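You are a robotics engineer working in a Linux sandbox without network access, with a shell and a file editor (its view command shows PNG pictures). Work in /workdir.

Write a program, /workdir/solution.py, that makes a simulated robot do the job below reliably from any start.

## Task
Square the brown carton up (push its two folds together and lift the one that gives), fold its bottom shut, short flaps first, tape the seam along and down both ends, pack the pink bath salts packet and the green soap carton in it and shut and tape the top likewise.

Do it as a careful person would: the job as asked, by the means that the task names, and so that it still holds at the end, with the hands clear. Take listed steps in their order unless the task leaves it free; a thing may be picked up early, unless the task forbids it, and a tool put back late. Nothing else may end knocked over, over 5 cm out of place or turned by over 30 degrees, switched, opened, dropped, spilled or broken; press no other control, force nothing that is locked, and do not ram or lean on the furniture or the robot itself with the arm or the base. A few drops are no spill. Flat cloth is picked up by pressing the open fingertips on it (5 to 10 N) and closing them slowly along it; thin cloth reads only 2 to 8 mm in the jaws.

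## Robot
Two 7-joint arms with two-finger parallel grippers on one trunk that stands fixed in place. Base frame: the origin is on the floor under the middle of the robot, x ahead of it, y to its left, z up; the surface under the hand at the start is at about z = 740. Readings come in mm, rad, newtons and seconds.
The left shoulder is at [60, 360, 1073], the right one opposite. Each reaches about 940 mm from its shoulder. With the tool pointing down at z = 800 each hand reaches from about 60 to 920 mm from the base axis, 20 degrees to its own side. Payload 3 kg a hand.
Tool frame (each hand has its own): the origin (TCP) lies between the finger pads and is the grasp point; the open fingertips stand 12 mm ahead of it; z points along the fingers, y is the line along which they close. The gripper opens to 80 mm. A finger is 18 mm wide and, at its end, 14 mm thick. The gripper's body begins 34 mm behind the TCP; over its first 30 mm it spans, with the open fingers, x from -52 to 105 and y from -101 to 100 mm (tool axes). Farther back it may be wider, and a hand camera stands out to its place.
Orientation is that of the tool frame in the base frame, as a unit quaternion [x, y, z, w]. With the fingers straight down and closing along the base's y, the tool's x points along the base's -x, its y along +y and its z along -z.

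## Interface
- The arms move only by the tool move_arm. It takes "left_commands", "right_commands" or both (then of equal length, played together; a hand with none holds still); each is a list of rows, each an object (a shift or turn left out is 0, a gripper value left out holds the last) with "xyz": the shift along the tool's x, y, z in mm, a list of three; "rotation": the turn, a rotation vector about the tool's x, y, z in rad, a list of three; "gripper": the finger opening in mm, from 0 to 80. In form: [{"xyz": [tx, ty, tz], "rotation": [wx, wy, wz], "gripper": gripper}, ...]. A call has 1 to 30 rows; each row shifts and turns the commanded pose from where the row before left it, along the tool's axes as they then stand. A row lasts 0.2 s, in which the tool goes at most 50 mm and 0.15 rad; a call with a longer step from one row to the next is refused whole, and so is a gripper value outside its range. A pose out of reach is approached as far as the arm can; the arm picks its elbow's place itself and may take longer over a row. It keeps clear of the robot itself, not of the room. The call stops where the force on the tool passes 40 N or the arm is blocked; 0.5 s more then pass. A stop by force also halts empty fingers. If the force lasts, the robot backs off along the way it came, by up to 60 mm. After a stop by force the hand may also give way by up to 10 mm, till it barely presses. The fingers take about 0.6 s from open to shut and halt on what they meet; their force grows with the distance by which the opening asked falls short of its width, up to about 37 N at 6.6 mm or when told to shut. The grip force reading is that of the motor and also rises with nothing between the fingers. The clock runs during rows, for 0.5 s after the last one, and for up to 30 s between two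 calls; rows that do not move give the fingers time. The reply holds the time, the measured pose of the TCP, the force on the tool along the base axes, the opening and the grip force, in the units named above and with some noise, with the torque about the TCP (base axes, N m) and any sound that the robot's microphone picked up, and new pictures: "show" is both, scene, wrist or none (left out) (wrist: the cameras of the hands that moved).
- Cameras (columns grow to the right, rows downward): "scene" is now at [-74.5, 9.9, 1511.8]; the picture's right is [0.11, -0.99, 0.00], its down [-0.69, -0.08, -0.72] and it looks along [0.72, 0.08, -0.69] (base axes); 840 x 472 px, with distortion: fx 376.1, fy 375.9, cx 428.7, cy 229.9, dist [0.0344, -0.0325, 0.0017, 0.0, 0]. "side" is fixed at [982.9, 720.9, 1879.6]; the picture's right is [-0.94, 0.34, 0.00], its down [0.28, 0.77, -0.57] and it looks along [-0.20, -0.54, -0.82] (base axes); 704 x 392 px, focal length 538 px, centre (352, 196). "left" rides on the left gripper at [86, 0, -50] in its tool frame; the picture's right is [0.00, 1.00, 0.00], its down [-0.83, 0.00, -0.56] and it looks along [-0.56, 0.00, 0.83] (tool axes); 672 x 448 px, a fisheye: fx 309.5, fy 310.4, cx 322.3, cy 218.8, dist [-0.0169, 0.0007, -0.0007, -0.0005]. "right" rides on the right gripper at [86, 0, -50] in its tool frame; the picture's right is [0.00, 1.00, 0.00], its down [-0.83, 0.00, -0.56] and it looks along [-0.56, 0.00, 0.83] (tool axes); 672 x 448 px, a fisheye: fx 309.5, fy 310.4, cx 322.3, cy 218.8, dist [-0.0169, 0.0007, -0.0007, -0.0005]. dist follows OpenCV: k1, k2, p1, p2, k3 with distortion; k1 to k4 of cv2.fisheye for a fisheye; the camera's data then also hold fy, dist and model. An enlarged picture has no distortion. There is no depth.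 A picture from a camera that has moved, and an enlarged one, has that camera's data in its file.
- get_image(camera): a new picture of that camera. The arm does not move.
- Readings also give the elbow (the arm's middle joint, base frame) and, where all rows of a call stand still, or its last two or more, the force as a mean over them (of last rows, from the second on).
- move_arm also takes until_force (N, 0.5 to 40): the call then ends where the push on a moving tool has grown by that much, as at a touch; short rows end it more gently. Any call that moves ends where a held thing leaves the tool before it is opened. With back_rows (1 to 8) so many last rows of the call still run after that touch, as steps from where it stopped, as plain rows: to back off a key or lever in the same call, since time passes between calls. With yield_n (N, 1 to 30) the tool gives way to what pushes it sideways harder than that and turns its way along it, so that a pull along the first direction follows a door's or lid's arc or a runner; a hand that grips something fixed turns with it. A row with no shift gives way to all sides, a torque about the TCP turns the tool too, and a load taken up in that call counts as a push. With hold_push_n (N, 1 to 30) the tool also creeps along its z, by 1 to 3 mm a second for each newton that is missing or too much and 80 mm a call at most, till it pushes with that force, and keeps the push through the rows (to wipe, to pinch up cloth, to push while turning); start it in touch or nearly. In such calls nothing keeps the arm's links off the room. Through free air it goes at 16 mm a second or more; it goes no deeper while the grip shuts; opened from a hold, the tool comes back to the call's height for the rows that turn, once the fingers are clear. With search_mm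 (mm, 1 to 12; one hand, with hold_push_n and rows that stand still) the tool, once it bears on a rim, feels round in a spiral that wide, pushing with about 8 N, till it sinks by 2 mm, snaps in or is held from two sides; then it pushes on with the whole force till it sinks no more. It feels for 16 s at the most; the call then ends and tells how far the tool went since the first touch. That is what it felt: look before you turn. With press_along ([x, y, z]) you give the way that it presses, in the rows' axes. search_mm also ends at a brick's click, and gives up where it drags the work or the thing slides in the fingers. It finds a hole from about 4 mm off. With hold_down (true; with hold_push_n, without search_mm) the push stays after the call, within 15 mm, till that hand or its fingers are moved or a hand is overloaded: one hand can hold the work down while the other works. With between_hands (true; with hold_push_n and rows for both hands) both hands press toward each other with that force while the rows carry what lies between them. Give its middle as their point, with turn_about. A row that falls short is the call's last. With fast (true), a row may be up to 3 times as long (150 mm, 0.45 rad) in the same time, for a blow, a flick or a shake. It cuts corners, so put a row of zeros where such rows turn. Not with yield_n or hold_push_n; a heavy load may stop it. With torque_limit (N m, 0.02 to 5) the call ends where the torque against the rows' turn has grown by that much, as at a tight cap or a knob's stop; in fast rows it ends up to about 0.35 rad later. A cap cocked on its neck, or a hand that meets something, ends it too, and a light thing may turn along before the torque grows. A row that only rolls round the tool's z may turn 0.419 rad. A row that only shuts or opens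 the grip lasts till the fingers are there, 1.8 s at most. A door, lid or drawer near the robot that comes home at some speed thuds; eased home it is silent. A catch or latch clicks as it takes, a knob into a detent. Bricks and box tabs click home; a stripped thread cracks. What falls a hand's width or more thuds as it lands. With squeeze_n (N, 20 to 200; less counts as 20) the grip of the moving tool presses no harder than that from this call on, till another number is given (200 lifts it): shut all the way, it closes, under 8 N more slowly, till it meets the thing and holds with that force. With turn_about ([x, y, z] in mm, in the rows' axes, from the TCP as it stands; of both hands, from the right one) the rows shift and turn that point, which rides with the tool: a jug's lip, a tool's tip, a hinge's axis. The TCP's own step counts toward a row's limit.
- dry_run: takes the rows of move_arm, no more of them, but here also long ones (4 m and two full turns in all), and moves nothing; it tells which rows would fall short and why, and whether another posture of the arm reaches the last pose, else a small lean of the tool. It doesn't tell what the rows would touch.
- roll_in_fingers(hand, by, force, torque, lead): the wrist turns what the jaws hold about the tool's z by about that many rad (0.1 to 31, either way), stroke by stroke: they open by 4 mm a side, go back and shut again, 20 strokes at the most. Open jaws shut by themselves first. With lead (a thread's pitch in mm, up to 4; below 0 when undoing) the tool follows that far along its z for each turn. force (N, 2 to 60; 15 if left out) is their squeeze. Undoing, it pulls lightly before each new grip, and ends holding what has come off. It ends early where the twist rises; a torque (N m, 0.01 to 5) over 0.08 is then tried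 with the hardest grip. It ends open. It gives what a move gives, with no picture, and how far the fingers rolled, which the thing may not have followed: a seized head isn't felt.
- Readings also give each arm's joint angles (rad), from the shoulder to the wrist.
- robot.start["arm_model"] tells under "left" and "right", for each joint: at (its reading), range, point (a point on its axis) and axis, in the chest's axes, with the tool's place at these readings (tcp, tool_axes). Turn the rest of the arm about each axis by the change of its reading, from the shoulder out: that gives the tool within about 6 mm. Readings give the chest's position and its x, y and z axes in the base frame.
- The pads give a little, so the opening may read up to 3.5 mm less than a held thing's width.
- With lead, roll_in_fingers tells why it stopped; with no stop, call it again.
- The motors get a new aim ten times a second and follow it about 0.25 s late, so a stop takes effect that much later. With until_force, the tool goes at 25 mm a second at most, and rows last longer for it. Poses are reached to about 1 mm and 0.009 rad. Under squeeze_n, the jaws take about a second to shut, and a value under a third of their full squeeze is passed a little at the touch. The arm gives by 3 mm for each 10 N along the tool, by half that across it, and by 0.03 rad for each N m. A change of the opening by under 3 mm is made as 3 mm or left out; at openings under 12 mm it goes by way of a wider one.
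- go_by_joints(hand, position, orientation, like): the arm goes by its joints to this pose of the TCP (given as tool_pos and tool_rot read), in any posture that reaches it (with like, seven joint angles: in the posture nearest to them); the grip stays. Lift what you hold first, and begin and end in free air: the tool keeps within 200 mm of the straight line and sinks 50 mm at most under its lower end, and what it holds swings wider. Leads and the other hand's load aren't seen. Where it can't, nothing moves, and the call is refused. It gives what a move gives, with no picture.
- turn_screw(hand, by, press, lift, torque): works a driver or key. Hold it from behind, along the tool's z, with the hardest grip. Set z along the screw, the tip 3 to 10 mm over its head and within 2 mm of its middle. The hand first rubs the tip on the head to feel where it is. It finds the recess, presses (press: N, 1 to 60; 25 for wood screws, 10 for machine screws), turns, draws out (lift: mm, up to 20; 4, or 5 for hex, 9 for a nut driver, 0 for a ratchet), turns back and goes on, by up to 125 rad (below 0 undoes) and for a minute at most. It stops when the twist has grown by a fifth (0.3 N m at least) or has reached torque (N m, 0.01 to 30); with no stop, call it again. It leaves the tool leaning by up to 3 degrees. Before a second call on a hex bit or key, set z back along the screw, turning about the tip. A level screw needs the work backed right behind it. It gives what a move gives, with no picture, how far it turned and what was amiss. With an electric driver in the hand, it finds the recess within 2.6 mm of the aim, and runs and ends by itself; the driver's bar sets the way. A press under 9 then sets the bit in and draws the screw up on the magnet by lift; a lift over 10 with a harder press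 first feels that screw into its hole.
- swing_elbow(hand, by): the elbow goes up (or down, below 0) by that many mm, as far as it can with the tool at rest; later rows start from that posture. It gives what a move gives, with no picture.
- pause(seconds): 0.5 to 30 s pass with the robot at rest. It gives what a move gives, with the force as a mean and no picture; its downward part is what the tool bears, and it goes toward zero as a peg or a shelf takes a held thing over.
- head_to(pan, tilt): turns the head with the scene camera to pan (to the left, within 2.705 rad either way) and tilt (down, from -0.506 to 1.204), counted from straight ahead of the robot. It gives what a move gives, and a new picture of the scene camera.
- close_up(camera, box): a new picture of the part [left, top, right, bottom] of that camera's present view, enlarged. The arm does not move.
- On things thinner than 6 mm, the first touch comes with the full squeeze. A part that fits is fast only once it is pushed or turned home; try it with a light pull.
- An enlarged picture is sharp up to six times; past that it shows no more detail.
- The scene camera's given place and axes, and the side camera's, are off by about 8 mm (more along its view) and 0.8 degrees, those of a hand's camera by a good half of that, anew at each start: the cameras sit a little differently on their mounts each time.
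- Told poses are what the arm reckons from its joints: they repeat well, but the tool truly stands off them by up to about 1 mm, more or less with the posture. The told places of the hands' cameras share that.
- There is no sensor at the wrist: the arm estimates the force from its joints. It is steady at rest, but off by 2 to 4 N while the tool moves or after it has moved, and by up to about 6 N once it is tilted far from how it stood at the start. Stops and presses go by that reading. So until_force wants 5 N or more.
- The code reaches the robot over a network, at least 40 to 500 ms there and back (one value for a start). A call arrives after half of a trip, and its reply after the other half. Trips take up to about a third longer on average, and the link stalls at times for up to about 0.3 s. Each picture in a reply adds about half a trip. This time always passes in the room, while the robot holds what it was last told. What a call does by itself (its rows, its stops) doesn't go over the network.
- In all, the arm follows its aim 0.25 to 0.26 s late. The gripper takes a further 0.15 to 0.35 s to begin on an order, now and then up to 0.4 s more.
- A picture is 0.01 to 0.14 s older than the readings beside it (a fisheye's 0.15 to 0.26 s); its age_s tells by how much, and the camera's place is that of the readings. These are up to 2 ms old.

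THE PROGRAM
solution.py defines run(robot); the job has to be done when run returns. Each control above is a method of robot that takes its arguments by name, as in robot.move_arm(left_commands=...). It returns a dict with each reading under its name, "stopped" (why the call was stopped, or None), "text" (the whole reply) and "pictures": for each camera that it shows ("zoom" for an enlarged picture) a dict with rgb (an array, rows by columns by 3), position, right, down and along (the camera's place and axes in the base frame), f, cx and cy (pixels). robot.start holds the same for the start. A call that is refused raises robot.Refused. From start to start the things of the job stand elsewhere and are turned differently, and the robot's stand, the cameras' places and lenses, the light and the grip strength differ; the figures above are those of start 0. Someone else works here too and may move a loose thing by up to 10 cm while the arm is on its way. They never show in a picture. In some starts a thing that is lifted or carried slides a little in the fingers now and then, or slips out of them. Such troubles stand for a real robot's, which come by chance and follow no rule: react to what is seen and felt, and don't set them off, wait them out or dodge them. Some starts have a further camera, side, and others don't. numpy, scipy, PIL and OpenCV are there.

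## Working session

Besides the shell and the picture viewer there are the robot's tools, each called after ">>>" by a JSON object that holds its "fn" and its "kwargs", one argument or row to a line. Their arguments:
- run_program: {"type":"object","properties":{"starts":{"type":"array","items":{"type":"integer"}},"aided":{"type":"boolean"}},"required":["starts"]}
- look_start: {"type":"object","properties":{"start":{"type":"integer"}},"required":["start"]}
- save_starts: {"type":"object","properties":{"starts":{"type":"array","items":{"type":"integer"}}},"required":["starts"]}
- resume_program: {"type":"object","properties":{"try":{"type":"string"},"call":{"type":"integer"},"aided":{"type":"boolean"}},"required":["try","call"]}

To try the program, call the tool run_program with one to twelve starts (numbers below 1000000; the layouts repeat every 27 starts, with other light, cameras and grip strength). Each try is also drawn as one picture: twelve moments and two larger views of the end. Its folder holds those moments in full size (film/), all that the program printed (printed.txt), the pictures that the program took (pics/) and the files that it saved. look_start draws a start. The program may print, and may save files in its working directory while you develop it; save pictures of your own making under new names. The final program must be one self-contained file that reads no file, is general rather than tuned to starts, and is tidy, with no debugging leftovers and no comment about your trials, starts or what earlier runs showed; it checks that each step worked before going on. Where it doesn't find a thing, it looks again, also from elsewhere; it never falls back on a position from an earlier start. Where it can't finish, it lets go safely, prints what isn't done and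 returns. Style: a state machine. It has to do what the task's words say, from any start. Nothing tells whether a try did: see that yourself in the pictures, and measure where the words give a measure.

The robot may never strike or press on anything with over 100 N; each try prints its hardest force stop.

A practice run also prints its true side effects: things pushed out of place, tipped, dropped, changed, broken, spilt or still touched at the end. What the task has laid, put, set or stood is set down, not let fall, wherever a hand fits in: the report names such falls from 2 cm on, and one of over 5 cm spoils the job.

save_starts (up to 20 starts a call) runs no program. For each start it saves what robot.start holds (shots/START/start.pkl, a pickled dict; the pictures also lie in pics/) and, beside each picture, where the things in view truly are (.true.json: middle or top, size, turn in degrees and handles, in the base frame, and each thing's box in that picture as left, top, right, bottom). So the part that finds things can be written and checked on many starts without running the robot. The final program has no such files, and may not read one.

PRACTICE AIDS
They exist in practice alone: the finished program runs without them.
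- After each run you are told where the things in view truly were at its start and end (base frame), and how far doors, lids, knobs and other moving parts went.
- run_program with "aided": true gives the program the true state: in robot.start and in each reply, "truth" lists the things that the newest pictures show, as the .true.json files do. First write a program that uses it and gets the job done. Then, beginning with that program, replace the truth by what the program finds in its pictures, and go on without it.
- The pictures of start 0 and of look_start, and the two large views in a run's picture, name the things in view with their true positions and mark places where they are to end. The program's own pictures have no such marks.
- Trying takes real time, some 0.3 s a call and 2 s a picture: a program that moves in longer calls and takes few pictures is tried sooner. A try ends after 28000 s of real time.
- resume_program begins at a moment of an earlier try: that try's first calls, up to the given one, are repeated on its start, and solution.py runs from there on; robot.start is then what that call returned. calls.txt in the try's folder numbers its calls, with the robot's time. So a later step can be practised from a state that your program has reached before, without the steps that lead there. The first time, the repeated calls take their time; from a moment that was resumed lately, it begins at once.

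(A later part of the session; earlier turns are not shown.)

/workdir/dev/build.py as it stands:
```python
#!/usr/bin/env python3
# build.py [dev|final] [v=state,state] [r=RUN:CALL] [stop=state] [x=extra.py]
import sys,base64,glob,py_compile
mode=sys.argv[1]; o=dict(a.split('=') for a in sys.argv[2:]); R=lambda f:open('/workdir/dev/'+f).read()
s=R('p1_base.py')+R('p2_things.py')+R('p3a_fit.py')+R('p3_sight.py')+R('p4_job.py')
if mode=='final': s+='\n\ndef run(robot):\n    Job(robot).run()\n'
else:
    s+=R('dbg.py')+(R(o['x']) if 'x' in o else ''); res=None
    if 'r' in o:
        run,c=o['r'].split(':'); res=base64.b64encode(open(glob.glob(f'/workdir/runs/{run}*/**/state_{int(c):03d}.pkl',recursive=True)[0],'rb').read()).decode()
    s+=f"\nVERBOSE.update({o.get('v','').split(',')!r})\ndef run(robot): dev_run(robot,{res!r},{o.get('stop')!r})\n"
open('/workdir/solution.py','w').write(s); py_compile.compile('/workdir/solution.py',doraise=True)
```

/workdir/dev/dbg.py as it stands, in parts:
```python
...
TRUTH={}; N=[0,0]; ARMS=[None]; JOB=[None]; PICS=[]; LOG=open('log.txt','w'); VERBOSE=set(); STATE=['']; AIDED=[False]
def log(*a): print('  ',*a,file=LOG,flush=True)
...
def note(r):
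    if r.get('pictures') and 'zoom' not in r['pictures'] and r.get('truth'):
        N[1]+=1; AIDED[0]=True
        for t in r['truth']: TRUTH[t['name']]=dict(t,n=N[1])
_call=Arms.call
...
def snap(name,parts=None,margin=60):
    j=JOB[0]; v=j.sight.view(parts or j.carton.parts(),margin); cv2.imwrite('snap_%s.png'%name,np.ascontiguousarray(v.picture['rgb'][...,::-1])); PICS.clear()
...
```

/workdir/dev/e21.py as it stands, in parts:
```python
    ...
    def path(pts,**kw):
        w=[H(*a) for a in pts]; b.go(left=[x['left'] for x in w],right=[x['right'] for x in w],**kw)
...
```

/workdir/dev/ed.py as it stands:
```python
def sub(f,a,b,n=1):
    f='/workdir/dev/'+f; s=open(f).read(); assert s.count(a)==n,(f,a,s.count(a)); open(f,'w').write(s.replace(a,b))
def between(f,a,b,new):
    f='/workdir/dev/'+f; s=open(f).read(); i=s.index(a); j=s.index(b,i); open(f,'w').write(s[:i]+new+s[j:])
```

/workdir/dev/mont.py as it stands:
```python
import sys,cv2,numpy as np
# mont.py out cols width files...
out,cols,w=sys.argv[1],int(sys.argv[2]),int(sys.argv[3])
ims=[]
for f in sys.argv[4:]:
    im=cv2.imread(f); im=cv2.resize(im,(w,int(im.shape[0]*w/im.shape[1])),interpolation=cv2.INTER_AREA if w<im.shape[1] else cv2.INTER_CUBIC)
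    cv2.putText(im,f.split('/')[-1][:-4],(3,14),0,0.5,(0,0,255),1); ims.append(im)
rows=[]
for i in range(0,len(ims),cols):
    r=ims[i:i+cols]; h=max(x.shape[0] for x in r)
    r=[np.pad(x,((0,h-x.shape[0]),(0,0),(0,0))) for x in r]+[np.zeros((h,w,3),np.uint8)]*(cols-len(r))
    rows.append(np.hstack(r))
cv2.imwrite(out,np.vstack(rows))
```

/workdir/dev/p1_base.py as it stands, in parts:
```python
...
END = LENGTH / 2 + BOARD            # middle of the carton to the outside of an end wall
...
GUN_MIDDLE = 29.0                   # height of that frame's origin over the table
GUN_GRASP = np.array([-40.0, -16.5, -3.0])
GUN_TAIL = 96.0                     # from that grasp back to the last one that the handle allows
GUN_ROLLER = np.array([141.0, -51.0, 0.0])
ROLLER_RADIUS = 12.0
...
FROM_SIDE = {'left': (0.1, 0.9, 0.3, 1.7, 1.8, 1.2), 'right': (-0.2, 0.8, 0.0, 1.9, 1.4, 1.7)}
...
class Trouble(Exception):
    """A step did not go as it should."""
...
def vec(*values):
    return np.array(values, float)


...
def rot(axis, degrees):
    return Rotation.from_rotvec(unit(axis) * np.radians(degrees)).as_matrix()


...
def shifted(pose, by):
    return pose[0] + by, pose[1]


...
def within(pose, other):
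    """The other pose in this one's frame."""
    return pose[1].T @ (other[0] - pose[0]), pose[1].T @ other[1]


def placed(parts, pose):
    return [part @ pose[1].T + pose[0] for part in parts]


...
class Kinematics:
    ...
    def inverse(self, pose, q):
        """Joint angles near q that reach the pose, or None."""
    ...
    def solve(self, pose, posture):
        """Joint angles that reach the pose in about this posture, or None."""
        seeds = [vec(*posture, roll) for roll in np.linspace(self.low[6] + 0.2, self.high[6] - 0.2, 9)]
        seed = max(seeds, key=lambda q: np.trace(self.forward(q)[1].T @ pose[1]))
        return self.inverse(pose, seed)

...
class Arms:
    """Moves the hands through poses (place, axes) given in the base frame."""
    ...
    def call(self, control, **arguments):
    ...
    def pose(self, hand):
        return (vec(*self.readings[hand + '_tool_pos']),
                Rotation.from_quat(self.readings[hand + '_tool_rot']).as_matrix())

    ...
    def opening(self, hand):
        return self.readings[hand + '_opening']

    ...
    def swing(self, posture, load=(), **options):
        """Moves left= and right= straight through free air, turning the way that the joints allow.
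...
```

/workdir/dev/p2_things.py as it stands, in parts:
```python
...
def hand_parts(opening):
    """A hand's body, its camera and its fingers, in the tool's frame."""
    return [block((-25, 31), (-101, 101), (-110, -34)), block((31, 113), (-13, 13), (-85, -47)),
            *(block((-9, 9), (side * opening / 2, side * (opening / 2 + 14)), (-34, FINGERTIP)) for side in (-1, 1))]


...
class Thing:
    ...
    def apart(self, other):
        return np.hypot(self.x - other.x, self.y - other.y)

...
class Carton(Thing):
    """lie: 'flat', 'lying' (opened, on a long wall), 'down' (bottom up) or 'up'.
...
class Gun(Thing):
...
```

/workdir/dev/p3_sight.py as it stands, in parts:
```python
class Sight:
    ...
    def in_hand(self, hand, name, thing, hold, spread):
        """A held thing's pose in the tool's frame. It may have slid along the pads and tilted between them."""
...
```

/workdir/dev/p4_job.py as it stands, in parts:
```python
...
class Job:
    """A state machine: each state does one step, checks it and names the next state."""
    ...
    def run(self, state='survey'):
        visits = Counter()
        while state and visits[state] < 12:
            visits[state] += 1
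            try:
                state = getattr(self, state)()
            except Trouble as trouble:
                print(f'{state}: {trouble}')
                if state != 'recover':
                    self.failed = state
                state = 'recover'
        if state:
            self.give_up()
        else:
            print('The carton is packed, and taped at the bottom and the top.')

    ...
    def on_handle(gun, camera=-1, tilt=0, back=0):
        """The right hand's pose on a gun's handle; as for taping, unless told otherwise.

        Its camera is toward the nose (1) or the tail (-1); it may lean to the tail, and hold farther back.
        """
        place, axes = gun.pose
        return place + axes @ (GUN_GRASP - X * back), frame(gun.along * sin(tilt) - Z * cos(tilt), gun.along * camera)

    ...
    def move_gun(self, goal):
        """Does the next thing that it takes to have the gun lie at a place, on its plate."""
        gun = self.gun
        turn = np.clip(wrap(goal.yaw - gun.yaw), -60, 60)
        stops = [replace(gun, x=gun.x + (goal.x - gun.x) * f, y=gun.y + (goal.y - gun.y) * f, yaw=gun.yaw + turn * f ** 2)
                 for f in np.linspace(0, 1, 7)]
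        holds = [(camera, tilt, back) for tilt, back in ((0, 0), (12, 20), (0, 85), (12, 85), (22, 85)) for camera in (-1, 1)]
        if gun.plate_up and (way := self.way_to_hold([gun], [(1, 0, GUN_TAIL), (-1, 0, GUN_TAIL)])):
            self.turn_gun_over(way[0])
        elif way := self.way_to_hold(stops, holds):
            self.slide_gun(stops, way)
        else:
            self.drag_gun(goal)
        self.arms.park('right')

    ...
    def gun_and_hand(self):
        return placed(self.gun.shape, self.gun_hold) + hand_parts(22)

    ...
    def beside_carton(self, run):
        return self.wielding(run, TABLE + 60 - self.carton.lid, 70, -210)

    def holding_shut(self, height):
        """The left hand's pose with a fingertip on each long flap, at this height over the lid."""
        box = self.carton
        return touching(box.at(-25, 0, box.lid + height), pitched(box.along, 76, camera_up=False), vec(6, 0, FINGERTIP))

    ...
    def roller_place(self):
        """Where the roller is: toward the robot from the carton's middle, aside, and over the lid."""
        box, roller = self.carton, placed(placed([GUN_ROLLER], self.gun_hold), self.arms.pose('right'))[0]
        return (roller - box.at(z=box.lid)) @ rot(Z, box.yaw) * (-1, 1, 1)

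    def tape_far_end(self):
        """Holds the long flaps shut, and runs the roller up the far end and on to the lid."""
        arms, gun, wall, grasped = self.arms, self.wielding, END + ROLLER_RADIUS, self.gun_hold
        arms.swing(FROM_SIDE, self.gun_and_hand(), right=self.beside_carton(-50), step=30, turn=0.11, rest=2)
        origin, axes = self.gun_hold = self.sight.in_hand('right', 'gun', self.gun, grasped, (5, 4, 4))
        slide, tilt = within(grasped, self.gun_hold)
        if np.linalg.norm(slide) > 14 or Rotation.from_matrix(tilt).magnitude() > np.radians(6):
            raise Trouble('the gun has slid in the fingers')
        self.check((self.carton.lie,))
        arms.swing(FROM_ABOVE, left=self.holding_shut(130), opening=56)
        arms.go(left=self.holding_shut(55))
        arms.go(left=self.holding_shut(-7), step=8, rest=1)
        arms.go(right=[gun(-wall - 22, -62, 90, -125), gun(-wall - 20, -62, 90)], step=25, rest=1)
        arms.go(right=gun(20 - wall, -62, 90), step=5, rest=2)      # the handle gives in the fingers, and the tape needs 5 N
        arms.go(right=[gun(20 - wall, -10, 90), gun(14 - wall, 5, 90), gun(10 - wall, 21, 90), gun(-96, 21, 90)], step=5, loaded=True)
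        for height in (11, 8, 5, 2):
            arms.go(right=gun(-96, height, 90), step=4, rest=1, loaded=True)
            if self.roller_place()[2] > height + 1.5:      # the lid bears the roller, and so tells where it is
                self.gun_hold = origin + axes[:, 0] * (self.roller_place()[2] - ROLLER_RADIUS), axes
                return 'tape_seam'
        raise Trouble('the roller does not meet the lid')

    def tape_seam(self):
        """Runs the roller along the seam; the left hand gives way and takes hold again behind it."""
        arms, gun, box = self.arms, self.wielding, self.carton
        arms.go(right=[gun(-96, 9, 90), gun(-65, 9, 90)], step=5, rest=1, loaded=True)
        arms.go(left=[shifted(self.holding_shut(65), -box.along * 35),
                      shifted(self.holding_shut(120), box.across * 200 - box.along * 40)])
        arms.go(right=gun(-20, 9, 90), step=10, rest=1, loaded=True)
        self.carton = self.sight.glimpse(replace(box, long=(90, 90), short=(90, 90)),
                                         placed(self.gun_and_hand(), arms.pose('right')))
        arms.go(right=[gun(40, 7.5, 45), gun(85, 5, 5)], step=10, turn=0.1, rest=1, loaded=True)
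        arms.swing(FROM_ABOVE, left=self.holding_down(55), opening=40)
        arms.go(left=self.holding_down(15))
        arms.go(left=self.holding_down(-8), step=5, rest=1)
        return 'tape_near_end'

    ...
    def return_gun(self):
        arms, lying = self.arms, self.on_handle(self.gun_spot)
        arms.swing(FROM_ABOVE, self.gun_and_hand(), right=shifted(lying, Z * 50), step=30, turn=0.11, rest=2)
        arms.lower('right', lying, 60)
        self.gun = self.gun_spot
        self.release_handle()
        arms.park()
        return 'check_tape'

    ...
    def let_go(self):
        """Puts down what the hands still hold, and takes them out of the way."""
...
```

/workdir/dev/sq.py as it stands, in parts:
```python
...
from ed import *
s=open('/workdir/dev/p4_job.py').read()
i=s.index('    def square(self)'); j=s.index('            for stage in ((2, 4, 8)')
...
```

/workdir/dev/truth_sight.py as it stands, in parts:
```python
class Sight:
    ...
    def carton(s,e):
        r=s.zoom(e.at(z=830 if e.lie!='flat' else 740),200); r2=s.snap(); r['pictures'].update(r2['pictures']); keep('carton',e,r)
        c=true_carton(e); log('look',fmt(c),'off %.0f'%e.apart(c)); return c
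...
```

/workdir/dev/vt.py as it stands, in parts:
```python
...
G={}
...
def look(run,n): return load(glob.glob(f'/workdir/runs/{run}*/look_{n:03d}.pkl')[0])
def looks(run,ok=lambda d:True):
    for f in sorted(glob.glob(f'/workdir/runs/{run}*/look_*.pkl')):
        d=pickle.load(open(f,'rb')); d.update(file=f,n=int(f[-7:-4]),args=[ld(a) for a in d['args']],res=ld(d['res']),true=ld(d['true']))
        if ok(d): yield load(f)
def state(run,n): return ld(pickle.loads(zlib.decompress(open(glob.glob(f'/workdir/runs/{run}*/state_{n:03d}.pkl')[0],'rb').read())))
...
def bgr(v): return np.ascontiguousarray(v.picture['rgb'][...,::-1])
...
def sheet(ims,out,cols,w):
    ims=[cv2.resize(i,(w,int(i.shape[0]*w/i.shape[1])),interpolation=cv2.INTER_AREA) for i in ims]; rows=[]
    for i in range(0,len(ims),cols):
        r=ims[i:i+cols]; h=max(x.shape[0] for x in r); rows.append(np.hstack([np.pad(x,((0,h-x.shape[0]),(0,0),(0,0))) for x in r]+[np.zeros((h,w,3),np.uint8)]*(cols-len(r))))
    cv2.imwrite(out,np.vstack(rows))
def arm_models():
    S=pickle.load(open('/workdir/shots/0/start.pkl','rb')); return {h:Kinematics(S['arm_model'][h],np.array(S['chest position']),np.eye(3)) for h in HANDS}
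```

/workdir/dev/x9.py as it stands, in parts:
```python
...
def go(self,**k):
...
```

```bash
cd /workdir/dev; cut -c1-150 ../runs/072_start55/log.txt | head -40; python3 mont.py /tmp/a.png 3 500 ../runs/072_start55/snap_*.png
```

```text
take_gun #126 t235
   #128 find gun 675,-533 y36.0 q0.95  | d 3.9,-0.6,-0.0
tape_far_end #133 t247
   #135 in_hand gun [4.3 0.  0.3] -0.4 q0.76
   #137 find carton 668,-64 y-19.0 down c87 L45,44 S90,84 q0.95  | d 1.3,-0.6,0.0 c88 L44,45 S90,92
   free F [ 1.3  1.6 -6.7] T -0.03
   0 F [ 4.1  2.5 -6.2] T -0.6 o 23.2 roller [-105.2   -2.   -63.2]
   3 F [ 4.8  2.5 -7.7] T -0.7 o 24.2 roller [-96.5  -1.8 -61.7]
   6 F [ 4.   2.  -7.4] T -0.72 o 25.3 roller [-88.3  -1.9 -59.1]
   9 F [ 4.6  0.6 -7.3] T -0.83 o 26.5 roller [-79.6  -1.5 -56.7]
   12 F [ 5.7  0.7 -8.1] T -0.9 o 27.6 roller [-71.1  -1.4 -53.8]
   15 F [ 6.9  1.  -7.1] T -0.96 o 29.0 roller [-62.6  -1.3 -49.8]
   18 F [ 8.   1.1 -5.5] T -1.09 o 30.4 roller [-54.2  -1.8 -45.6]
   9 F [ 2.5  1.3 -6.4] T -0.27 o 26.9 roller [-73.9   0.  -55.3]
   0 F [ 1.1  0.3 -7.4] T -0.28 o 23.7 roller [-100.8   -0.8  -62.7]
   lid [-99.9  -1.2   9.7]
   lid [-100.    -1.5    7.1]
   lid [-99.9  -1.6   4. ]
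   lid [-99.8  -1.5   1.2]
TROUBLE the roller does not meet the lid #159 ['tape_far_end:1398']
recover #159 t296
return_gun #163 t307
   #166 R651,-569,767 F-0,0,-3 o22 stopped in row 10 (right hand): the force on the tool changed by as much as was asked; the comm
   #171 find carton 646,-57 y-15.5 down c87 L54,55 S90,84 q0.95  | d 4.7,-0.8,0.5 c90 L-99,-99 S-99,-99
check_tape #171 t323
   #173 find carton 646,-57 y-15.5 down c87 L54,55 S90,84 q0.96  | d 4.6,-0.8,0.5 c90 L-99,-99 S-99,-99
   #175 find gun 687,-526 y35.8 q0.95  
END #175 t323
```

```bash
cd /workdir/dev; cat > /tmp/e.py <<'E'
import sys; sys.path.insert(0,'/workdir/dev')
from ed import *
between('p4_job.py',"        arms.go(right=[gun(-wall - 22, -62, 90, -125)","        raise Trouble('the roller does not meet the lid')","""        arms.go(right=[gun(-wall - 22, -62, 90, -125), gun(-wall - 20, -62, 90)], step=25, rest=1)
        # The tape needs a firm press to start, which pries the jaws apart: a weak grip is twisted further, so that it wedges.
        width, pressing = arms.opening('right'), gun(20 - wall, -62, 90)
        twist = rot(self.carton.across, np.clip(1.3 * (28 - arms.readings['right_grip_force']), 0, 14))
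        arms.go(right=[pressing, (pressing[0], twist @ pressing[1])], step=5, turn=0.05, rest=2)
        arms.go(right=[gun(20 - wall, -56, 90), gun(23 - wall, -45, 90), gun(23 - wall, -10, 90), gun(17 - wall, 5, 90),
                       gun(13 - wall, 21, 90)], step=5, turn=0.05, rest=1, loaded=True)
        landing = -96 + 9 * (arms.opening('right') - width)       # some of the twist stays, and the roller trails by it
        arms.go(right=gun(landing, 21, 90), step=5, loaded=True)
        for height in (11, 8, 5, 2):
            arms.go(right=gun(landing, height, 90), step=4, rest=1, loaded=True)
            if self.roller_place()[2] > height + 1.5:      # the lid bears the roller, and so tells where it is
                self.gun_hold = origin + axes[:, 0] * (self.roller_place()[2] - ROLLER_RADIUS), axes
                arms.go(right=[gun(landing, 9, 90), gun(landing + 25, 9, 90)], step=5, rest=1, loaded=True)
                return 'tape_seam'
""")
sub('p4_job.py',"        arms.go(right=[gun(-96, 9, 90), gun(-65, 9, 90)], step=5, rest=1, loaded=True)\n","")
E
cat ed.py; python3 /tmp/e.py; sed -n '/def tape_far_end/,/def tape_near_end/p' p4_job.py | sed -n '18,36p' | cut -c1-130
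```

```text
def sub(f,a,b,n=1):
    f='/workdir/dev/'+f; s=open(f).read(); assert s.count(a)==n,(f,a,s.count(a)); open(f,'w').write(s.replace(a,b))
def between(f,a,b,new):
    f='/workdir/dev/'+f; s=open(f).read(); i=s.index(a); j=s.index(b,i); open(f,'w').write(s[:i]+new+s[j:])
        arms.go(right=[gun(20 - wall, -56, 90), gun(23 - wall, -45, 90), gun(23 - wall, -10, 90), gun(17 - wall, 5, 90),
                       gun(13 - wall, 21, 90)], step=5, turn=0.05, rest=1, loaded=True)
        landing = -96 + 9 * (arms.opening('right') - width)       # some of the twist stays, and the roller trails by it
        arms.go(right=gun(landing, 21, 90), step=5, loaded=True)
        for height in (11, 8, 5, 2):
            arms.go(right=gun(landing, height, 90), step=4, rest=1, loaded=True)
            if self.roller_place()[2] > height + 1.5:      # the lid bears the roller, and so tells where it is
                self.gun_hold = origin + axes[:, 0] * (self.roller_place()[2] - ROLLER_RADIUS), axes
                arms.go(right=[gun(landing, 9, 90), gun(landing + 25, 9, 90)], step=5, rest=1, loaded=True)
                return 'tape_seam'
        raise Trouble('the roller does not meet the lid')

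    def tape_seam(self):
        """Runs the roller along the seam; the left hand gives way and takes hold again behind it."""
        arms, gun, box = self.arms, self.wielding, self.carton
        arms.go(left=[shifted(self.holding_shut(65), -box.along * 35),
                      shifted(self.holding_shut(120), box.across * 200 - box.along * 40)])
        arms.go(right=gun(-20, 9, 90), step=10, rest=1, loaded=True)
        self.carton = self.sight.glimpse(replace(box, long=(90, 90), short=(90, 90)),
```

```bash
cd /workdir/dev; python3 - <<'E'
from ed import *
sub('p4_job.py',"gun(landing + 25, 9, 90)","gun(-65, 9, 90)")
E
cat > x9.py <<'E'

STOPR[0]=True
_go=Arms.go
def go(self,**k):
    _go(self,**k)
    if STATE[0] in('tape_far_end','tape_seam') and 'right' in k and k.get('step',40)<26:
        j=JOB[0]; log('F',vec(*self.readings['right_force'])@rot(Z,j.carton.yaw),'T',(vec(*self.readings['right_wrist_torque'])@j.carton.across).round(2),'o',self.opening('right'),'roller',j.roller_place())
Arms.go=go
_ct=Job.check_tape
def ct(self): _ct(self); snap('end')
Job.check_tape=ct
E
./build.py dev r=071_start55:124 x=x9.py 2>&1 | tail -1
```

```text
(no output)
```

>>> {"fn": "resume_program", "kwargs": {
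  "try": "071_start55",
  "call": 124,
  "aided": true
}}

```text
start 55: the program ran to its end; ended at 277 s after 24 calls; force stops 0; side effects: none; picture: runs/073_start55/film.png
truly, at the start (base frame, mm): brown carton middle [629.0, -193.0, 742.0], turned -80.0 degrees; pink bath salts packet middle [625.0, 48.0, 761.0], turned 55.0 degrees; brown carton inside top [585.0, -200.0, 818.0], turned -80.0 degrees; green soap carton middle [518.0, 118.0, 756.0], turned 81.0 degrees; brown carton front bottom flap middle [541.0, -208.0, 742.0], turned to 0.0 degrees (shut 90.0, open 0.0); brown carton back bottom flap middle [566.0, -356.0, 751.0], turned to 0.0 degrees (shut 90.0, open 0.0); brown carton left bottom flap middle [540.0, -177.0, 748.0], turned to 0.0 degrees (shut 90.0, open 0.0); brown carton back wall middle [654.0, -340.0, 751.0], turned to 178.0 degrees (shut 90.0, open 0.0); brown carton left wall middle [623.0, -163.0, 748.0], turned to 2.0 degrees (shut 90.0, open 0.0); brown carton left top flap middle [707.0, -149.0, 748.0], turned to 0.0 degrees (shut 90.0, open 0.0); brown carton front top flap middle [716.0, -178.0, 742.0], turned to 0.0 degrees (shut 90.0, open 0.0); brown carton back top flap middle [742.0, -325.0, 751.0], turned to 0.0 degrees (shut 90.0, open 0.0); red tape gun middle [671.0, -532.0, 769.0], turned 36.0 degrees; carton leaflet middle [951.0, -102.0, 873.0], turned -78.0 degrees
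truly, at the end (base frame, mm): brown carton middle [639.0, -135.0, 866.0], turned -19.0 degrees; pink bath salts packet middle [640.0, 251.0, 761.0], turned 0.0 degrees; brown carton inside top [664.0, -62.0, 911.0], turned -19.0 degrees; green soap carton middle [495.0, 251.0, 756.0], turned 0.0 degrees; red tape gun middle [674.0, -533.0, 769.0], turned 36.0 degrees
truly, parts that move: brown carton front bottom flap turns from 90 (shut) to 0 (open) degrees: 0 at the start, 0 to 44 on the way, 44 at the end; brown carton back bottom flap turns from 90 (shut) to 0 (open) degrees: 0 at the start, 0 to 44.8 on the way, 44.8 at the end; brown carton left bottom flap turns from 90 (shut) to 0 (open) degrees: 0 at the start, 0 to 89.7 on the way, 89.7 at the end; brown carton back wall turns from 90 (shut) to 0 (open) degrees: 178 at the start, 92.5 to 178 on the way, 92.5 at the end; brown carton left wall turns from 90 (shut) to 0 (open) degrees: 2 at the start, 2 to 87.5 on the way, 87.5 at the end; brown carton left top flap turns from 90 (shut) to 0 (open) degrees: 0 at the start, 0 to 0 on the way, 0 at the end; brown carton front top flap turns from 90 (shut) to 0 (open) degrees: 0 at the start, -0.5 to 0 on the way, -0.5 at the end; brown carton back top flap turns from 90 (shut) to 0 (open) degrees: 0 at the start, 0 to 2.1 on the way, 2.1 at the end
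tape_far_end: the gun has slid in the fingers
The carton is packed, and taped at the bottom and the top.
```

```bash
cd /workdir/dev; cut -c1-150 ../runs/073_start55/log.txt | head -40
```

```text
take_gun #126 t235
   #128 find gun 675,-533 y36.0 q0.95  | d 3.9,-0.6,-0.0
tape_far_end #133 t247
   #135 in_hand gun [ 4.8 -0.   9.3] 13.6 q0.64
TROUBLE the gun has slid in the fingers #135 ['tape_far_end:1385']
recover #135 t254
return_gun #136 t257
   #138 R653,-570,766 F1,1,0 o22 stopped in row 16 (right hand): the force on the tool changed by as much as was asked; the comm
   #143 find carton 668,-64 y-19.0 down c87 L45,44 S91,84 q0.95  | d 4.4,-1.6,0.0 c90 L-99,-99 S-99,-99
check_tape #143 t274
   #145 find carton 668,-64 y-19.0 down c87 L45,44 S91,83 q0.95  | d 4.4,-1.6,0.0 c90 L-99,-99 S-99,-99
   #147 find gun 678,-534 y35.8 q0.93  | d 4.2,-0.9,-0.2
END #148 t274
```

```bash
cd /workdir/dev; python3 - <<'E'
from ed import *
sub('p4_job.py',"visits[state] < 12","visits[state] < 20")
sub('x9.py',"def ct(self): _ct(self); snap('end')","def ct(self):\n    r=_ct(self)\n    if min(self.carton.long)<70: return r")
E
./build.py dev r=071_start55:124 x=x9.py 2>&1 | tail -1
```

```text
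(no output)
```

>>> {"fn": "resume_program", "kwargs": {
  "try": "071_start55",
  "call": 124,
  "aided": true
}}

```text
start 55: the program ran to its end; ended at 354 s after 53 calls; force stops 0; side effects: none; picture: runs/074_start55/film.png
truly, at the start (base frame, mm): brown carton middle [629.0, -193.0, 742.0], turned -80.0 degrees; pink bath salts packet middle [625.0, 48.0, 761.0], turned 55.0 degrees; brown carton inside top [585.0, -200.0, 818.0], turned -80.0 degrees; green soap carton middle [518.0, 118.0, 756.0], turned 81.0 degrees; brown carton front bottom flap middle [541.0, -208.0, 742.0], turned to 0.0 degrees (shut 90.0, open 0.0); brown carton back bottom flap middle [566.0, -356.0, 751.0], turned to 0.0 degrees (shut 90.0, open 0.0); brown carton left bottom flap middle [540.0, -177.0, 748.0], turned to 0.0 degrees (shut 90.0, open 0.0); brown carton back wall middle [654.0, -340.0, 751.0], turned to 178.0 degrees (shut 90.0, open 0.0); brown carton left wall middle [623.0, -163.0, 748.0], turned to 2.0 degrees (shut 90.0, open 0.0); brown carton left top flap middle [707.0, -149.0, 748.0], turned to 0.0 degrees (shut 90.0, open 0.0); brown carton front top flap middle [716.0, -178.0, 742.0], turned to 0.0 degrees (shut 90.0, open 0.0); brown carton back top flap middle [742.0, -325.0, 751.0], turned to 0.0 degrees (shut 90.0, open 0.0); red tape gun middle [671.0, -532.0, 769.0], turned 36.0 degrees; carton leaflet middle [951.0, -102.0, 873.0], turned -78.0 degrees
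truly, at the end (base frame, mm): brown carton middle [640.0, -137.0, 866.0], turned -19.0 degrees; pink bath salts packet middle [640.0, 251.0, 761.0], turned 0.0 degrees; brown carton inside top [665.0, -65.0, 911.0], turned -19.0 degrees; green soap carton middle [495.0, 251.0, 756.0], turned 0.0 degrees; red tape gun middle [677.0, -531.0, 769.0], turned 36.0 degrees
truly, parts that move: brown carton front bottom flap turns from 90 (shut) to 0 (open) degrees: 0 at the start, 0 to 90.4 on the way, 90.2 at the end; brown carton back bottom flap turns from 90 (shut) to 0 (open) degrees: 0 at the start, 0 to 90.4 on the way, 90.4 at the end; brown carton left bottom flap turns from 90 (shut) to 0 (open) degrees: 0 at the start, 0 to 90.6 on the way, 90.4 at the end; brown carton back wall turns from 90 (shut) to 0 (open) degrees: 178 at the start, 92.5 to 178 on the way, 92.5 at the end; brown carton left wall turns from 90 (shut) to 0 (open) degrees: 2 at the start, 2 to 87.5 on the way, 87.5 at the end; brown carton left top flap turns from 90 (shut) to 0 (open) degrees: 0 at the start, 0 to 0 on the way, 0 at the end; brown carton front top flap turns from 90 (shut) to 0 (open) degrees: 0 at the start, -0.5 to 1.2 on the way, 0.6 at the end; brown carton back top flap turns from 90 (shut) to 0 (open) degrees: 0 at the start, 0 to 2.1 on the way, 1 at the end
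tape: 213 mm along the seam, 62 and 4 mm down the ends
The carton is packed, and taped at the bottom and the top.
```

```bash
cd /workdir/dev; cut -c1-150 ../runs/074_start55/log.txt | grep -v find | head -50
```

```text
take_gun #126 t235
tape_far_end #133 t247
   #135 in_hand gun [5.1 0.  0.2] -0.5 q0.79
   F [-0.2  1.3 -6.6] T -0.1 o 22.1 roller [-140.1    0.   -62.9]
   F [ 5.2  2.1 -6.4] T -0.81 o 27.1 roller [-74.1  -2.6 -53.2]
   F [-0.1  1.5 -6.5] T -0.02 o 22.1 roller [-105.9   -0.5   21.4]
   F [ 0.4  1.8 -8. ] T -0.04 o 22.1 roller [-95.5  -0.3  22.1]
   F [2.1 1.9 8.8] T 0.15 o 22.1 roller [-95.4  -0.   20.5]
   F [2.5 1.8 1.2] T 0.05 o 22.1 roller [-64.   -1.2  12.4]
tape_seam #146 t281
   F [0.5 1.6 3.2] T 0.14 o 22.1 roller [-19.   -0.9  12.3]
   #150 glimpse carton 668,-65 y-18.8 down c87 L90,90 S90,90 q0.94  | d 1.6,0.4,0.2 c88 L90,90 S90,92
   F [ 0.6  1.6 -0.8] T -0.44 o 22.3 roller [86.1 -2.8  4.9]
tape_near_end #155 t304
cut_tape #157 t310
return_gun #162 t322
check_tape #167 t337
   #177 tape (62.0, 213.0, 4.0)
END #177 t354
```

```bash
cd /workdir/dev; cat > /tmp/a.py <<'E'
import sys; sys.path.insert(0,'/workdir/dev')
from vt import *
ims=[bgr(look('074',177)['views'][-1])]
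ims+=[bgr(d['views'][-1]) for d in looks('071_start60',lambda d:d['kind']=='tape')][2:4]
sheet(ims,'/tmp/a.png',3,460)
E
python3 /tmp/a.py
```

```text
(no output)
```

View /tmp/a.png

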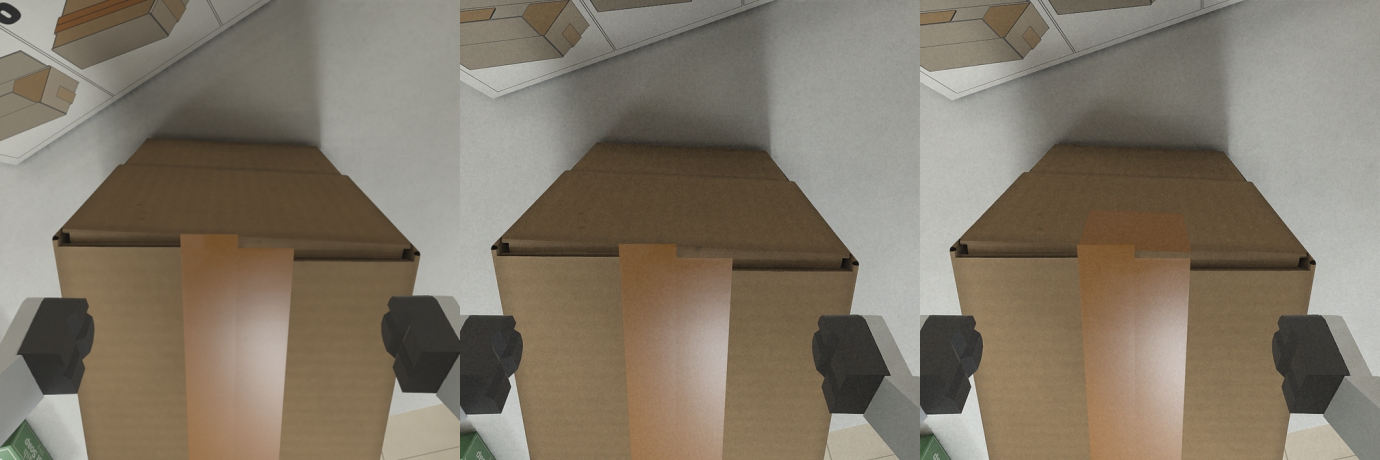

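```bash
cd /workdir/dev; cat > /tmp/e.py <<'E'
import sys; sys.path.insert(0,'/workdir/dev')
from ed import *
between('p4_job.py',"        # The tape needs a firm press to start","        raise Trouble('the roller does not meet the lid')","""        # The tape needs a firm press, which pries the jaws apart. A weak grip is twisted further, so that it wedges;
        # the gun then sinks a little in it.
        twist = np.clip(1.3 * (28 - arms.readings['right_grip_force']), 0, 14)
        pressing = [(place, rot(self.carton.across, twist) @ turn) for place, turn in (gun(20 - wall, h, 90) for h in (-62, -5))]
        arms.go(right=[gun(20 - wall, -62, 90), pressing[0]], step=5, turn=0.05, rest=2)
        arms.go(right=[pressing[1], gun(14 - wall, 5, 90), gun(10 - wall, 21 + twist, 90), gun(-96, 21 + twist, 90)],
                step=5, turn=0.05, loaded=True)
        for height in np.arange(11 + twist, 0, -3):
            arms.go(right=gun(-96, height, 90), step=4, rest=1, loaded=True)
            if self.roller_place()[2] > height + 1.5:      # the lid bears the roller, and so tells where it is
                self.gun_hold = origin + axes[:, 0] * (self.roller_place()[2] - ROLLER_RADIUS), axes
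                return 'tape_seam'
""")
sub('p4_job.py',"""        arms.go(left=[shifted(self.holding_shut(65), -box""","""        arms.go(right=[gun(-96, 9, 90), gun(-65, 9, 90)], step=5, rest=1, loaded=True)
        arms.go(left=[shifted(self.holding_shut(65), -box""")
E
python3 /tmp/e.py; ./build.py dev r=071_start55:124 x=x9.py 2>&1 | tail -1
```

```text
(no output)
```

>>> {"fn": "resume_program", "kwargs": {
  "try": "071_start55",
  "call": 124,
  "aided": true
}}

```text
start 55: the program ran to its end; ended at 440 s after 95 calls; force stops 0; side effects: none; picture: runs/075_start55/film.png
truly, at the start (base frame, mm): brown carton middle [629.0, -193.0, 742.0], turned -80.0 degrees; pink bath salts packet middle [625.0, 48.0, 761.0], turned 55.0 degrees; brown carton inside top [585.0, -200.0, 818.0], turned -80.0 degrees; green soap carton middle [518.0, 118.0, 756.0], turned 81.0 degrees; brown carton front bottom flap middle [541.0, -208.0, 742.0], turned to 0.0 degrees (shut 90.0, open 0.0); brown carton back bottom flap middle [566.0, -356.0, 751.0], turned to 0.0 degrees (shut 90.0, open 0.0); brown carton left bottom flap middle [540.0, -177.0, 748.0], turned to 0.0 degrees (shut 90.0, open 0.0); brown carton back wall middle [654.0, -340.0, 751.0], turned to 178.0 degrees (shut 90.0, open 0.0); brown carton left wall middle [623.0, -163.0, 748.0], turned to 2.0 degrees (shut 90.0, open 0.0); brown carton left top flap middle [707.0, -149.0, 748.0], turned to 0.0 degrees (shut 90.0, open 0.0); brown carton front top flap middle [716.0, -178.0, 742.0], turned to 0.0 degrees (shut 90.0, open 0.0); brown carton back top flap middle [742.0, -325.0, 751.0], turned to 0.0 degrees (shut 90.0, open 0.0); red tape gun middle [671.0, -532.0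, 769.0], turned 36.0 degrees; carton leaflet middle [951.0, -102.0, 873.0], turned -78.0 degrees
truly, at the end (base frame, mm): brown carton middle [640.0, -137.0, 866.0], turned -19.0 degrees; pink bath salts packet middle [640.0, 251.0, 761.0], turned 0.0 degrees; brown carton inside top [665.0, -65.0, 911.0], turned -19.0 degrees; green soap carton middle [495.0, 251.0, 756.0], turned 0.0 degrees; red tape gun middle [675.0, -532.0, 769.0], turned 36.0 degrees
truly, parts that move: brown carton front bottom flap turns from 90 (shut) to 0 (open) degrees: 0 at the start, 0 to 90.3 on the way, 90.3 at the end; brown carton back bottom flap turns from 90 (shut) to 0 (open) degrees: 0 at the start, 0 to 90.4 on the way, 90.4 at the end; brown carton left bottom flap turns from 90 (shut) to 0 (open) degrees: 0 at the start, 0 to 90.5 on the way, 90.5 at the end; brown carton back wall turns from 90 (shut) to 0 (open) degrees: 178 at the start, 92.5 to 178 on the way, 92.5 at the end; brown carton left wall turns from 90 (shut) to 0 (open) degrees: 2 at the start, 2 to 87.5 on the way, 87.5 at the end; brown carton left top flap turns from 90 (shut) to 0 (open) degrees: 0 at the start, 0 to 0 on the way, 0 at the end; brown carton front top flap turns from 90 (shut) to 0 (open) degrees: 0 at the start, -0.5 to 1 on the way, 0.6 at the end; brown carton back top flap turns from 90 (shut) to 0 (open) degrees: 0 at the start, 0 to 2.1 on the way, 0.9 at the end
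tape_far_end: the gun has slid in the fingers
tape_far_end: the gun has slid in the fingers
tape: 213 mm along the seam, 64 and 62 mm down the ends
The carton is packed, and taped at the bottom and the top.
```

```bash
cd /workdir/dev; cut -c1-150 ../runs/075_start55/log.txt | grep -v find | head -50
```

```text
take_gun #126 t235
tape_far_end #133 t247
   #135 in_hand gun [ 4.8 -0.   9.3] 13.6 q0.64
TROUBLE the gun has slid in the fingers #135 ['tape_far_end:1385']
recover #135 t254
return_gun #136 t257
check_tape #143 t274
take_gun #147 t274
tape_far_end #154 t289
   #156 in_hand gun [5.  0.  9.5] 13.8 q0.60
TROUBLE the gun has slid in the fingers #156 ['tape_far_end:1385']
recover #156 t295
return_gun #157 t298
check_tape #164 t317
take_gun #168 t317
tape_far_end #175 t331
   #177 in_hand gun [ 5.4  0.  -0.2] 0.4 q0.86
   F [-0.6  1.8 -6. ] T -0.1 o 22.1 roller [-141.2   -0.8  -62.4]
   F [ 5.6  0.4 -6.6] T -0.93 o 26.9 roller [-76.1  -1.2 -54.2]
   F [ 0.6  1.3 -8.2] T -0.12 o 22.1 roller [-95.9   1.1  32.1]
   F [ 0.8 -0.2 -6.9] T -0.04 o 22.1 roller [-96.    1.3  21.6]
   F [ 0.2  0.1 -2.3] T -0.02 o 22.1 roller [-95.3   0.7  20.9]
tape_seam #187 t363
   F [3.  2.  1.4] T 0.04 o 22.1 roller [-64.7   0.6  11.9]
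   F [0.8 1.9 2.5] T 0.14 o 22.1 roller [-19.1   0.9  11.7]
   #192 glimpse carton 668,-65 y-18.9 down c87 L90,90 S90,90 q0.95  | d 1.9,0.4,0.1 c88 L90,90 S90,92
   F [-1.3  1.7 -5.3] T -0.34 o 22.3 roller [85.7  0.4  7.3]
tape_near_end #197 t387
cut_tape #199 t393
return_gun #204 t406
check_tape #209 t423
   #219 tape (64.0, 213.0, 62.0)
END #219 t440
```

```bash
cd /workdir/dev; cat > /tmp/a.py <<'E'
import sys; sys.path.insert(0,'/workdir/dev')
from vt import *
exec(open('/workdir/dev/p4_job.py').read(),G)
M=arm_models()['right']; J=G['Job']; j=J.__new__(J)
g=Gun(700,-500,0); hold0=within(J.on_handle(g),g.pose); wall=END+12
for lie in('down','up'):
  for x,y in((600,-70),(645,-70),(680,-70),(680,-130),(712,-130)):
    row=[]
    for tilt in(0,13.6):
        T=rot(Y,tilt); j.gun_hold=(T@hold0[0],T@hold0[1]); j.carton=Carton(x,y,-20,lie); gun=j.wielding
        path=[j.beside_carton(-50),gun(-wall-22,-62,90,-125),gun(-wall-20,-62,90),(gun(20-wall,-62,90)[0],rot(j.carton.across,13)@gun(0,0,90)[1]),gun(-96,30,90),gun(-20,9,90),gun(40,7.5,45),gun(85,5,5),gun(wall+6,-9,5),gun(wall-9,-66,15),gun(wall+5,-57,40),gun(wall,-57,56),gun(wall+20,-30,80,-130)]
        q=M.solve(path[0],FROM_SIDE['right']); ms=[]; low=1e9
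        for p in path:
            q2=M.inverse(p,q)
            if q2 is None: ms.append(-1); continue
            q=q2; ms.append(np.minimum(q-M.low,M.high-q).min()); low=min(low,np.vstack(placed(hand_parts(22),p))[:,2].min())
        row.append('%.2f@%d low%.0f'%(min(ms),np.argmin(ms),low))
    print(lie,x,y,*row)
E
python3 /tmp/a.py
```

```text
down 600 -70 0.09@8 low829 -1.00@7 low932
down 645 -70 0.22@8 low829 -1.00@7 low917
down 680 -70 0.30@8 low829 -1.00@8 low831
down 680 -130 0.24@8 low829 0.05@8 low831
down 712 -130 0.33@8 low829 0.12@8 low831
up 600 -70 0.14@12 low755 0.02@7 low757
up 645 -70 0.30@12 low755 0.02@7 low757
up 680 -70 0.39@8 low755 0.03@8 low757
up 680 -130 0.33@8 low755 0.16@8 low757
up 712 -130 0.41@8 low755 0.21@8 low757
```

```bash
cd /workdir/dev; cat > x9.py <<'E'

_tg=Job.take_gun
def tg(self):
    arms=self.arms
    for x,z,reps in ((-40,-3,3),(-40,0,3),(-36,-3,3),(-36,0,3),(-40,-6,2)):
      for _ in range(reps):
        GUN_GRASP[0],GUN_GRASP[2]=x,z
        try:
            _tg(self); arms.call('pause',seconds=1); T=vec(*arms.readings['right_wrist_torque'])@arms.pose('right')[1]
            note(_call(arms,'get_image',camera='scene')); h=TRUTH['red tape gun']['centre'][2]
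            arms.swing(FROM_SIDE, self.gun_and_hand(), right=self.beside_carton(-50), step=30, turn=0.11, rest=2)
            log('VAR',x,z,'lifted',h,T.round(2).tolist(),arms.readings['right_grip_force'])
            self.gun_hold=self.sight.in_hand('right','gun',self.gun,self.gun_hold,(5,4,4)); self.return_gun()
        except Trouble as t: log('VAR',x,z,t); self.let_go()
Job.take_gun=tg
E
./build.py dev r=071_start55:124 x=x9.py 2>&1 | tail -1
```

```text
(no output)
```

>>> {"fn": "resume_program", "kwargs": {
  "try": "071_start55",
  "call": 124,
  "aided": true
}}

```text
start 55: the program ran to its end; ended at 752 s after 227 calls; force stops 0; side effects: none; picture: runs/076_start55/film.png
truly, at the start (base frame, mm): brown carton middle [629.0, -193.0, 742.0], turned -80.0 degrees; pink bath salts packet middle [625.0, 48.0, 761.0], turned 55.0 degrees; brown carton inside top [585.0, -200.0, 818.0], turned -80.0 degrees; green soap carton middle [518.0, 118.0, 756.0], turned 81.0 degrees; brown carton front bottom flap middle [541.0, -208.0, 742.0], turned to 0.0 degrees (shut 90.0, open 0.0); brown carton back bottom flap middle [566.0, -356.0, 751.0], turned to 0.0 degrees (shut 90.0, open 0.0); brown carton left bottom flap middle [540.0, -177.0, 748.0], turned to 0.0 degrees (shut 90.0, open 0.0); brown carton back wall middle [654.0, -340.0, 751.0], turned to 178.0 degrees (shut 90.0, open 0.0); brown carton left wall middle [623.0, -163.0, 748.0], turned to 2.0 degrees (shut 90.0, open 0.0); brown carton left top flap middle [707.0, -149.0, 748.0], turned to 0.0 degrees (shut 90.0, open 0.0); brown carton front top flap middle [716.0, -178.0, 742.0], turned to 0.0 degrees (shut 90.0, open 0.0); brown carton back top flap middle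 [742.0, -325.0, 751.0], turned to 0.0 degrees (shut 90.0, open 0.0); red tape gun middle [671.0, -532.0, 769.0], turned 36.0 degrees; carton leaflet middle [951.0, -102.0, 873.0], turned -78.0 degrees
truly, at the end (base frame, mm): brown carton middle [639.0, -135.0, 866.0], turned -19.0 degrees; pink bath salts packet middle [640.0, 251.0, 761.0], turned 0.0 degrees; brown carton inside top [664.0, -62.0, 911.0], turned -19.0 degrees; green soap carton middle [495.0, 251.0, 756.0], turned 0.0 degrees; red tape gun middle [673.0, -532.0, 769.0], turned 36.0 degrees
truly, parts that move: brown carton front bottom flap turns from 90 (shut) to 0 (open) degrees: 0 at the start, 0 to 44 on the way, 44 at the end; brown carton back bottom flap turns from 90 (shut) to 0 (open) degrees: 0 at the start, 0 to 44.8 on the way, 44.8 at the end; brown carton left bottom flap turns from 90 (shut) to 0 (open) degrees: 0 at the start, 0 to 89.7 on the way, 89.7 at the end; brown carton back wall turns from 90 (shut) to 0 (open) degrees: 178 at the start, 92.5 to 178 on the way, 92.5 at the end; brown carton left wall turns from 90 (shut) to 0 (open) degrees: 2 at the start, 2 to 87.5 on the way, 87.5 at the end; brown carton left top flap turns from 90 (shut) to 0 (open) degrees: 0 at the start, 0 to 0 on the way, 0 at the end; brown carton front top flap turns from 90 (shut) to 0 (open) degrees: 0 at the start, -0.5 to 0 on the way, -0.5 at the end; brown carton back top flap turns from 90 (shut) to 0 (open) degrees: 0 at the start, 0 to 2.1 on the way, 2.1 at the end
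The carton is packed, and taped at the bottom and the top.
```

```bash
cd /workdir/dev; grep -E "VAR|in_hand" ../runs/076_start55/log.txt | cut -c1-80 | paste - - | head -20
```

```text
   VAR -40 -3 lifted 818.0 [-0.0, 0.36, 0.11] 20.4	   #136 in_hand gun [ 4.3  0.  -1.1] -0.7 q0.81
   VAR -40 -3 lifted 819.0 [-0.09, 0.39, 0.14] 19.9	   #151 in_hand gun [ 4.9  0.  -0.2] 0.5 q0.82
   VAR -40 -3 lifted 819.0 [-0.1, 0.32, 0.09] 19.4	   #166 in_hand gun [5.6 0.  9.6] 15.2 q0.62
   VAR -40 0 lifted 817.0 [0.04, 0.41, 0.05] 19.8	   #181 in_hand gun [5.3 0.  0.8] 1.3 q0.80
   VAR -40 0 lifted 818.0 [-0.14, 0.38, 0.09] 20.6	   #196 in_hand gun [ 5.8 -0.   0.6] 0.4 q0.80
   VAR -40 0 lifted 817.0 [-0.04, 0.45, 0.14] 20.2	   #211 in_hand gun [ 4.3  0.  -0.2] 1.6 q0.82
   VAR -36 -3 lifted 818.0 [-0.16, 0.36, 0.09] 19.5	   #226 in_hand gun [ 5.9 -0.   0.9] 0.5 q0.78
   VAR -36 -3 lifted 818.0 [-0.12, 0.31, 0.05] 19.8	   #241 in_hand gun [3.9 0.  1.1] -0.4 q0.80
   VAR -36 -3 lifted 819.0 [-0.08, 0.52, 0.18] 20.2	   #257 in_hand gun [ 5.2 -0.  -0.6] -0.1 q0.80
   VAR -36 0 lifted 818.0 [0.03, 0.51, 0.25] 20.0	   #272 in_hand gun [ 5.1  0.  -0.1] -0.5 q0.76
   VAR -36 0 lifted 818.0 [-0.17, 0.58, 0.08] 20.0	   #287 in_hand gun [ 5.1  0.  -0.4] -0.1 q0.80
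   VAR -36 0 lifted 818.0 [-0.05, 0.45, 0.16] 20.3	   #302 in_hand gun [4.4 0.  0.7] 0.7 q0.79
   VAR -40 -6 lifted 816.0 [-0.02, 0.5, 0.32] 19.8	   #317 in_hand gun [4.4 0.  9.1] 13.8 q0.62
   VAR -40 -6 lifted 818.0 [-0.02, 0.45, 0.09] 20.5	   #332 in_hand gun [4.  0.  8.4] 13.5 q0.63
```

```bash
cd /workdir/dev; cat > /tmp/a.py <<'E'
import sys; sys.path.insert(0,'/workdir/dev')
from vt import *
for run in sorted(glob.glob('/workdir/runs/071*')+glob.glob('/workdir/runs/067*')):
    L=open(run+'/log.txt').read().split('\n'); out=[]
    for i,l in enumerate(L):
        if 'in_hand gun' in l: ih=l.split('[')[1].split()[0]
        if l.startswith('tape_seam'):
            s=state(os.path.basename(run),int(l.split()[1][1:])); out.append('%s>%.1f'%(ih,s['job']['gun_hold'][0][0]+40))
    print(run[14:],*out[:4],end=' | ')
E
python3 /tmp/a.py
```

```text
067_start16 3.7>0.6 3.6>0.2 2.8>-1.4 | 067_start20 4.2>1.3 3.2>-0.2 | 067_start21 3.7>0.7 3.7>0.1 | 067_start23 5.8>1.9 5.4>0.6 | 067_start24 2.5>-0.1 2.>-0.9 | 067_start25 3.9>0.3 4.4>-0.3 | 067_start26 4.4>0.5 4.5>0.5 | 067_start31 3.4>0.6 3.1>-0.3 | 067_start33 1.9>-1.0 3.4>-1.2 | 067_start37 4.8>1.6 | 067_start42 3.>-0.1 3.2>-0.6 | 067_start49 3.4>-0.1 3.2>-1.2 | 071_start54 3.5>0.1 4.1>0.1 | 071_start55 4.9>0.6 3.8>0.1 5.2>0.4 5.1>1.1 | 071_start56 3.8>1.1 2.3>-0.7 | 071_start57 3.5>-0.2 3.5>-0.6 | 071_start59 1.2>-1.7 1.7>-1.8 | 071_start60 1.4>-1.1 1.9>-0.7 2.3>-1.5 1.5>-1.9 | 071_start61 3.4>1.0 2.8>-0.0 | 071_start62 3.6>0.7 2.8>-0.6 | 071_start63 3.3>0.4 2.7>-0.5 | 071_start65 5.2>1.9 4.5>0.5 | 071_start66 2.1>-1.0 2.2>-1.4 | 071_start67 1.8>-1.4 4.3>0.7 2.1>-1.0 3.7>-0.4 | 
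```

```bash
cd /workdir/dev; python3 - <<'E'
from ed import *
sub('p1_base.py',"GUN_GRASP = np.array([-40.0, -16.5, -3.0])\nGUN_TAIL = 96.0                     #","GUN_GRASP = np.array([-36.0, -16.5, 0.0])\nGUN_TAIL = 100.0                    #")
sub('p4_job.py',"((0, 0), (12, 20), (0, 85), (12, 85), (22, 85))","((0, 0), (12, 25), (0, 90), (12, 90), (22, 90))")
sub('p4_job.py',"right=self.beside_carton(-50), step=30, turn=0.11, rest=2)","right=self.beside_carton(-50), step=20, turn=0.09, rest=2)")
sub('p4_job.py',"right=shifted(lying, Z * 50), step=30, turn=0.11, rest=2)","right=shifted(lying, Z * 50), step=20, turn=0.09, rest=2)")
E
./build.py dev
```

```text
(no output)
```

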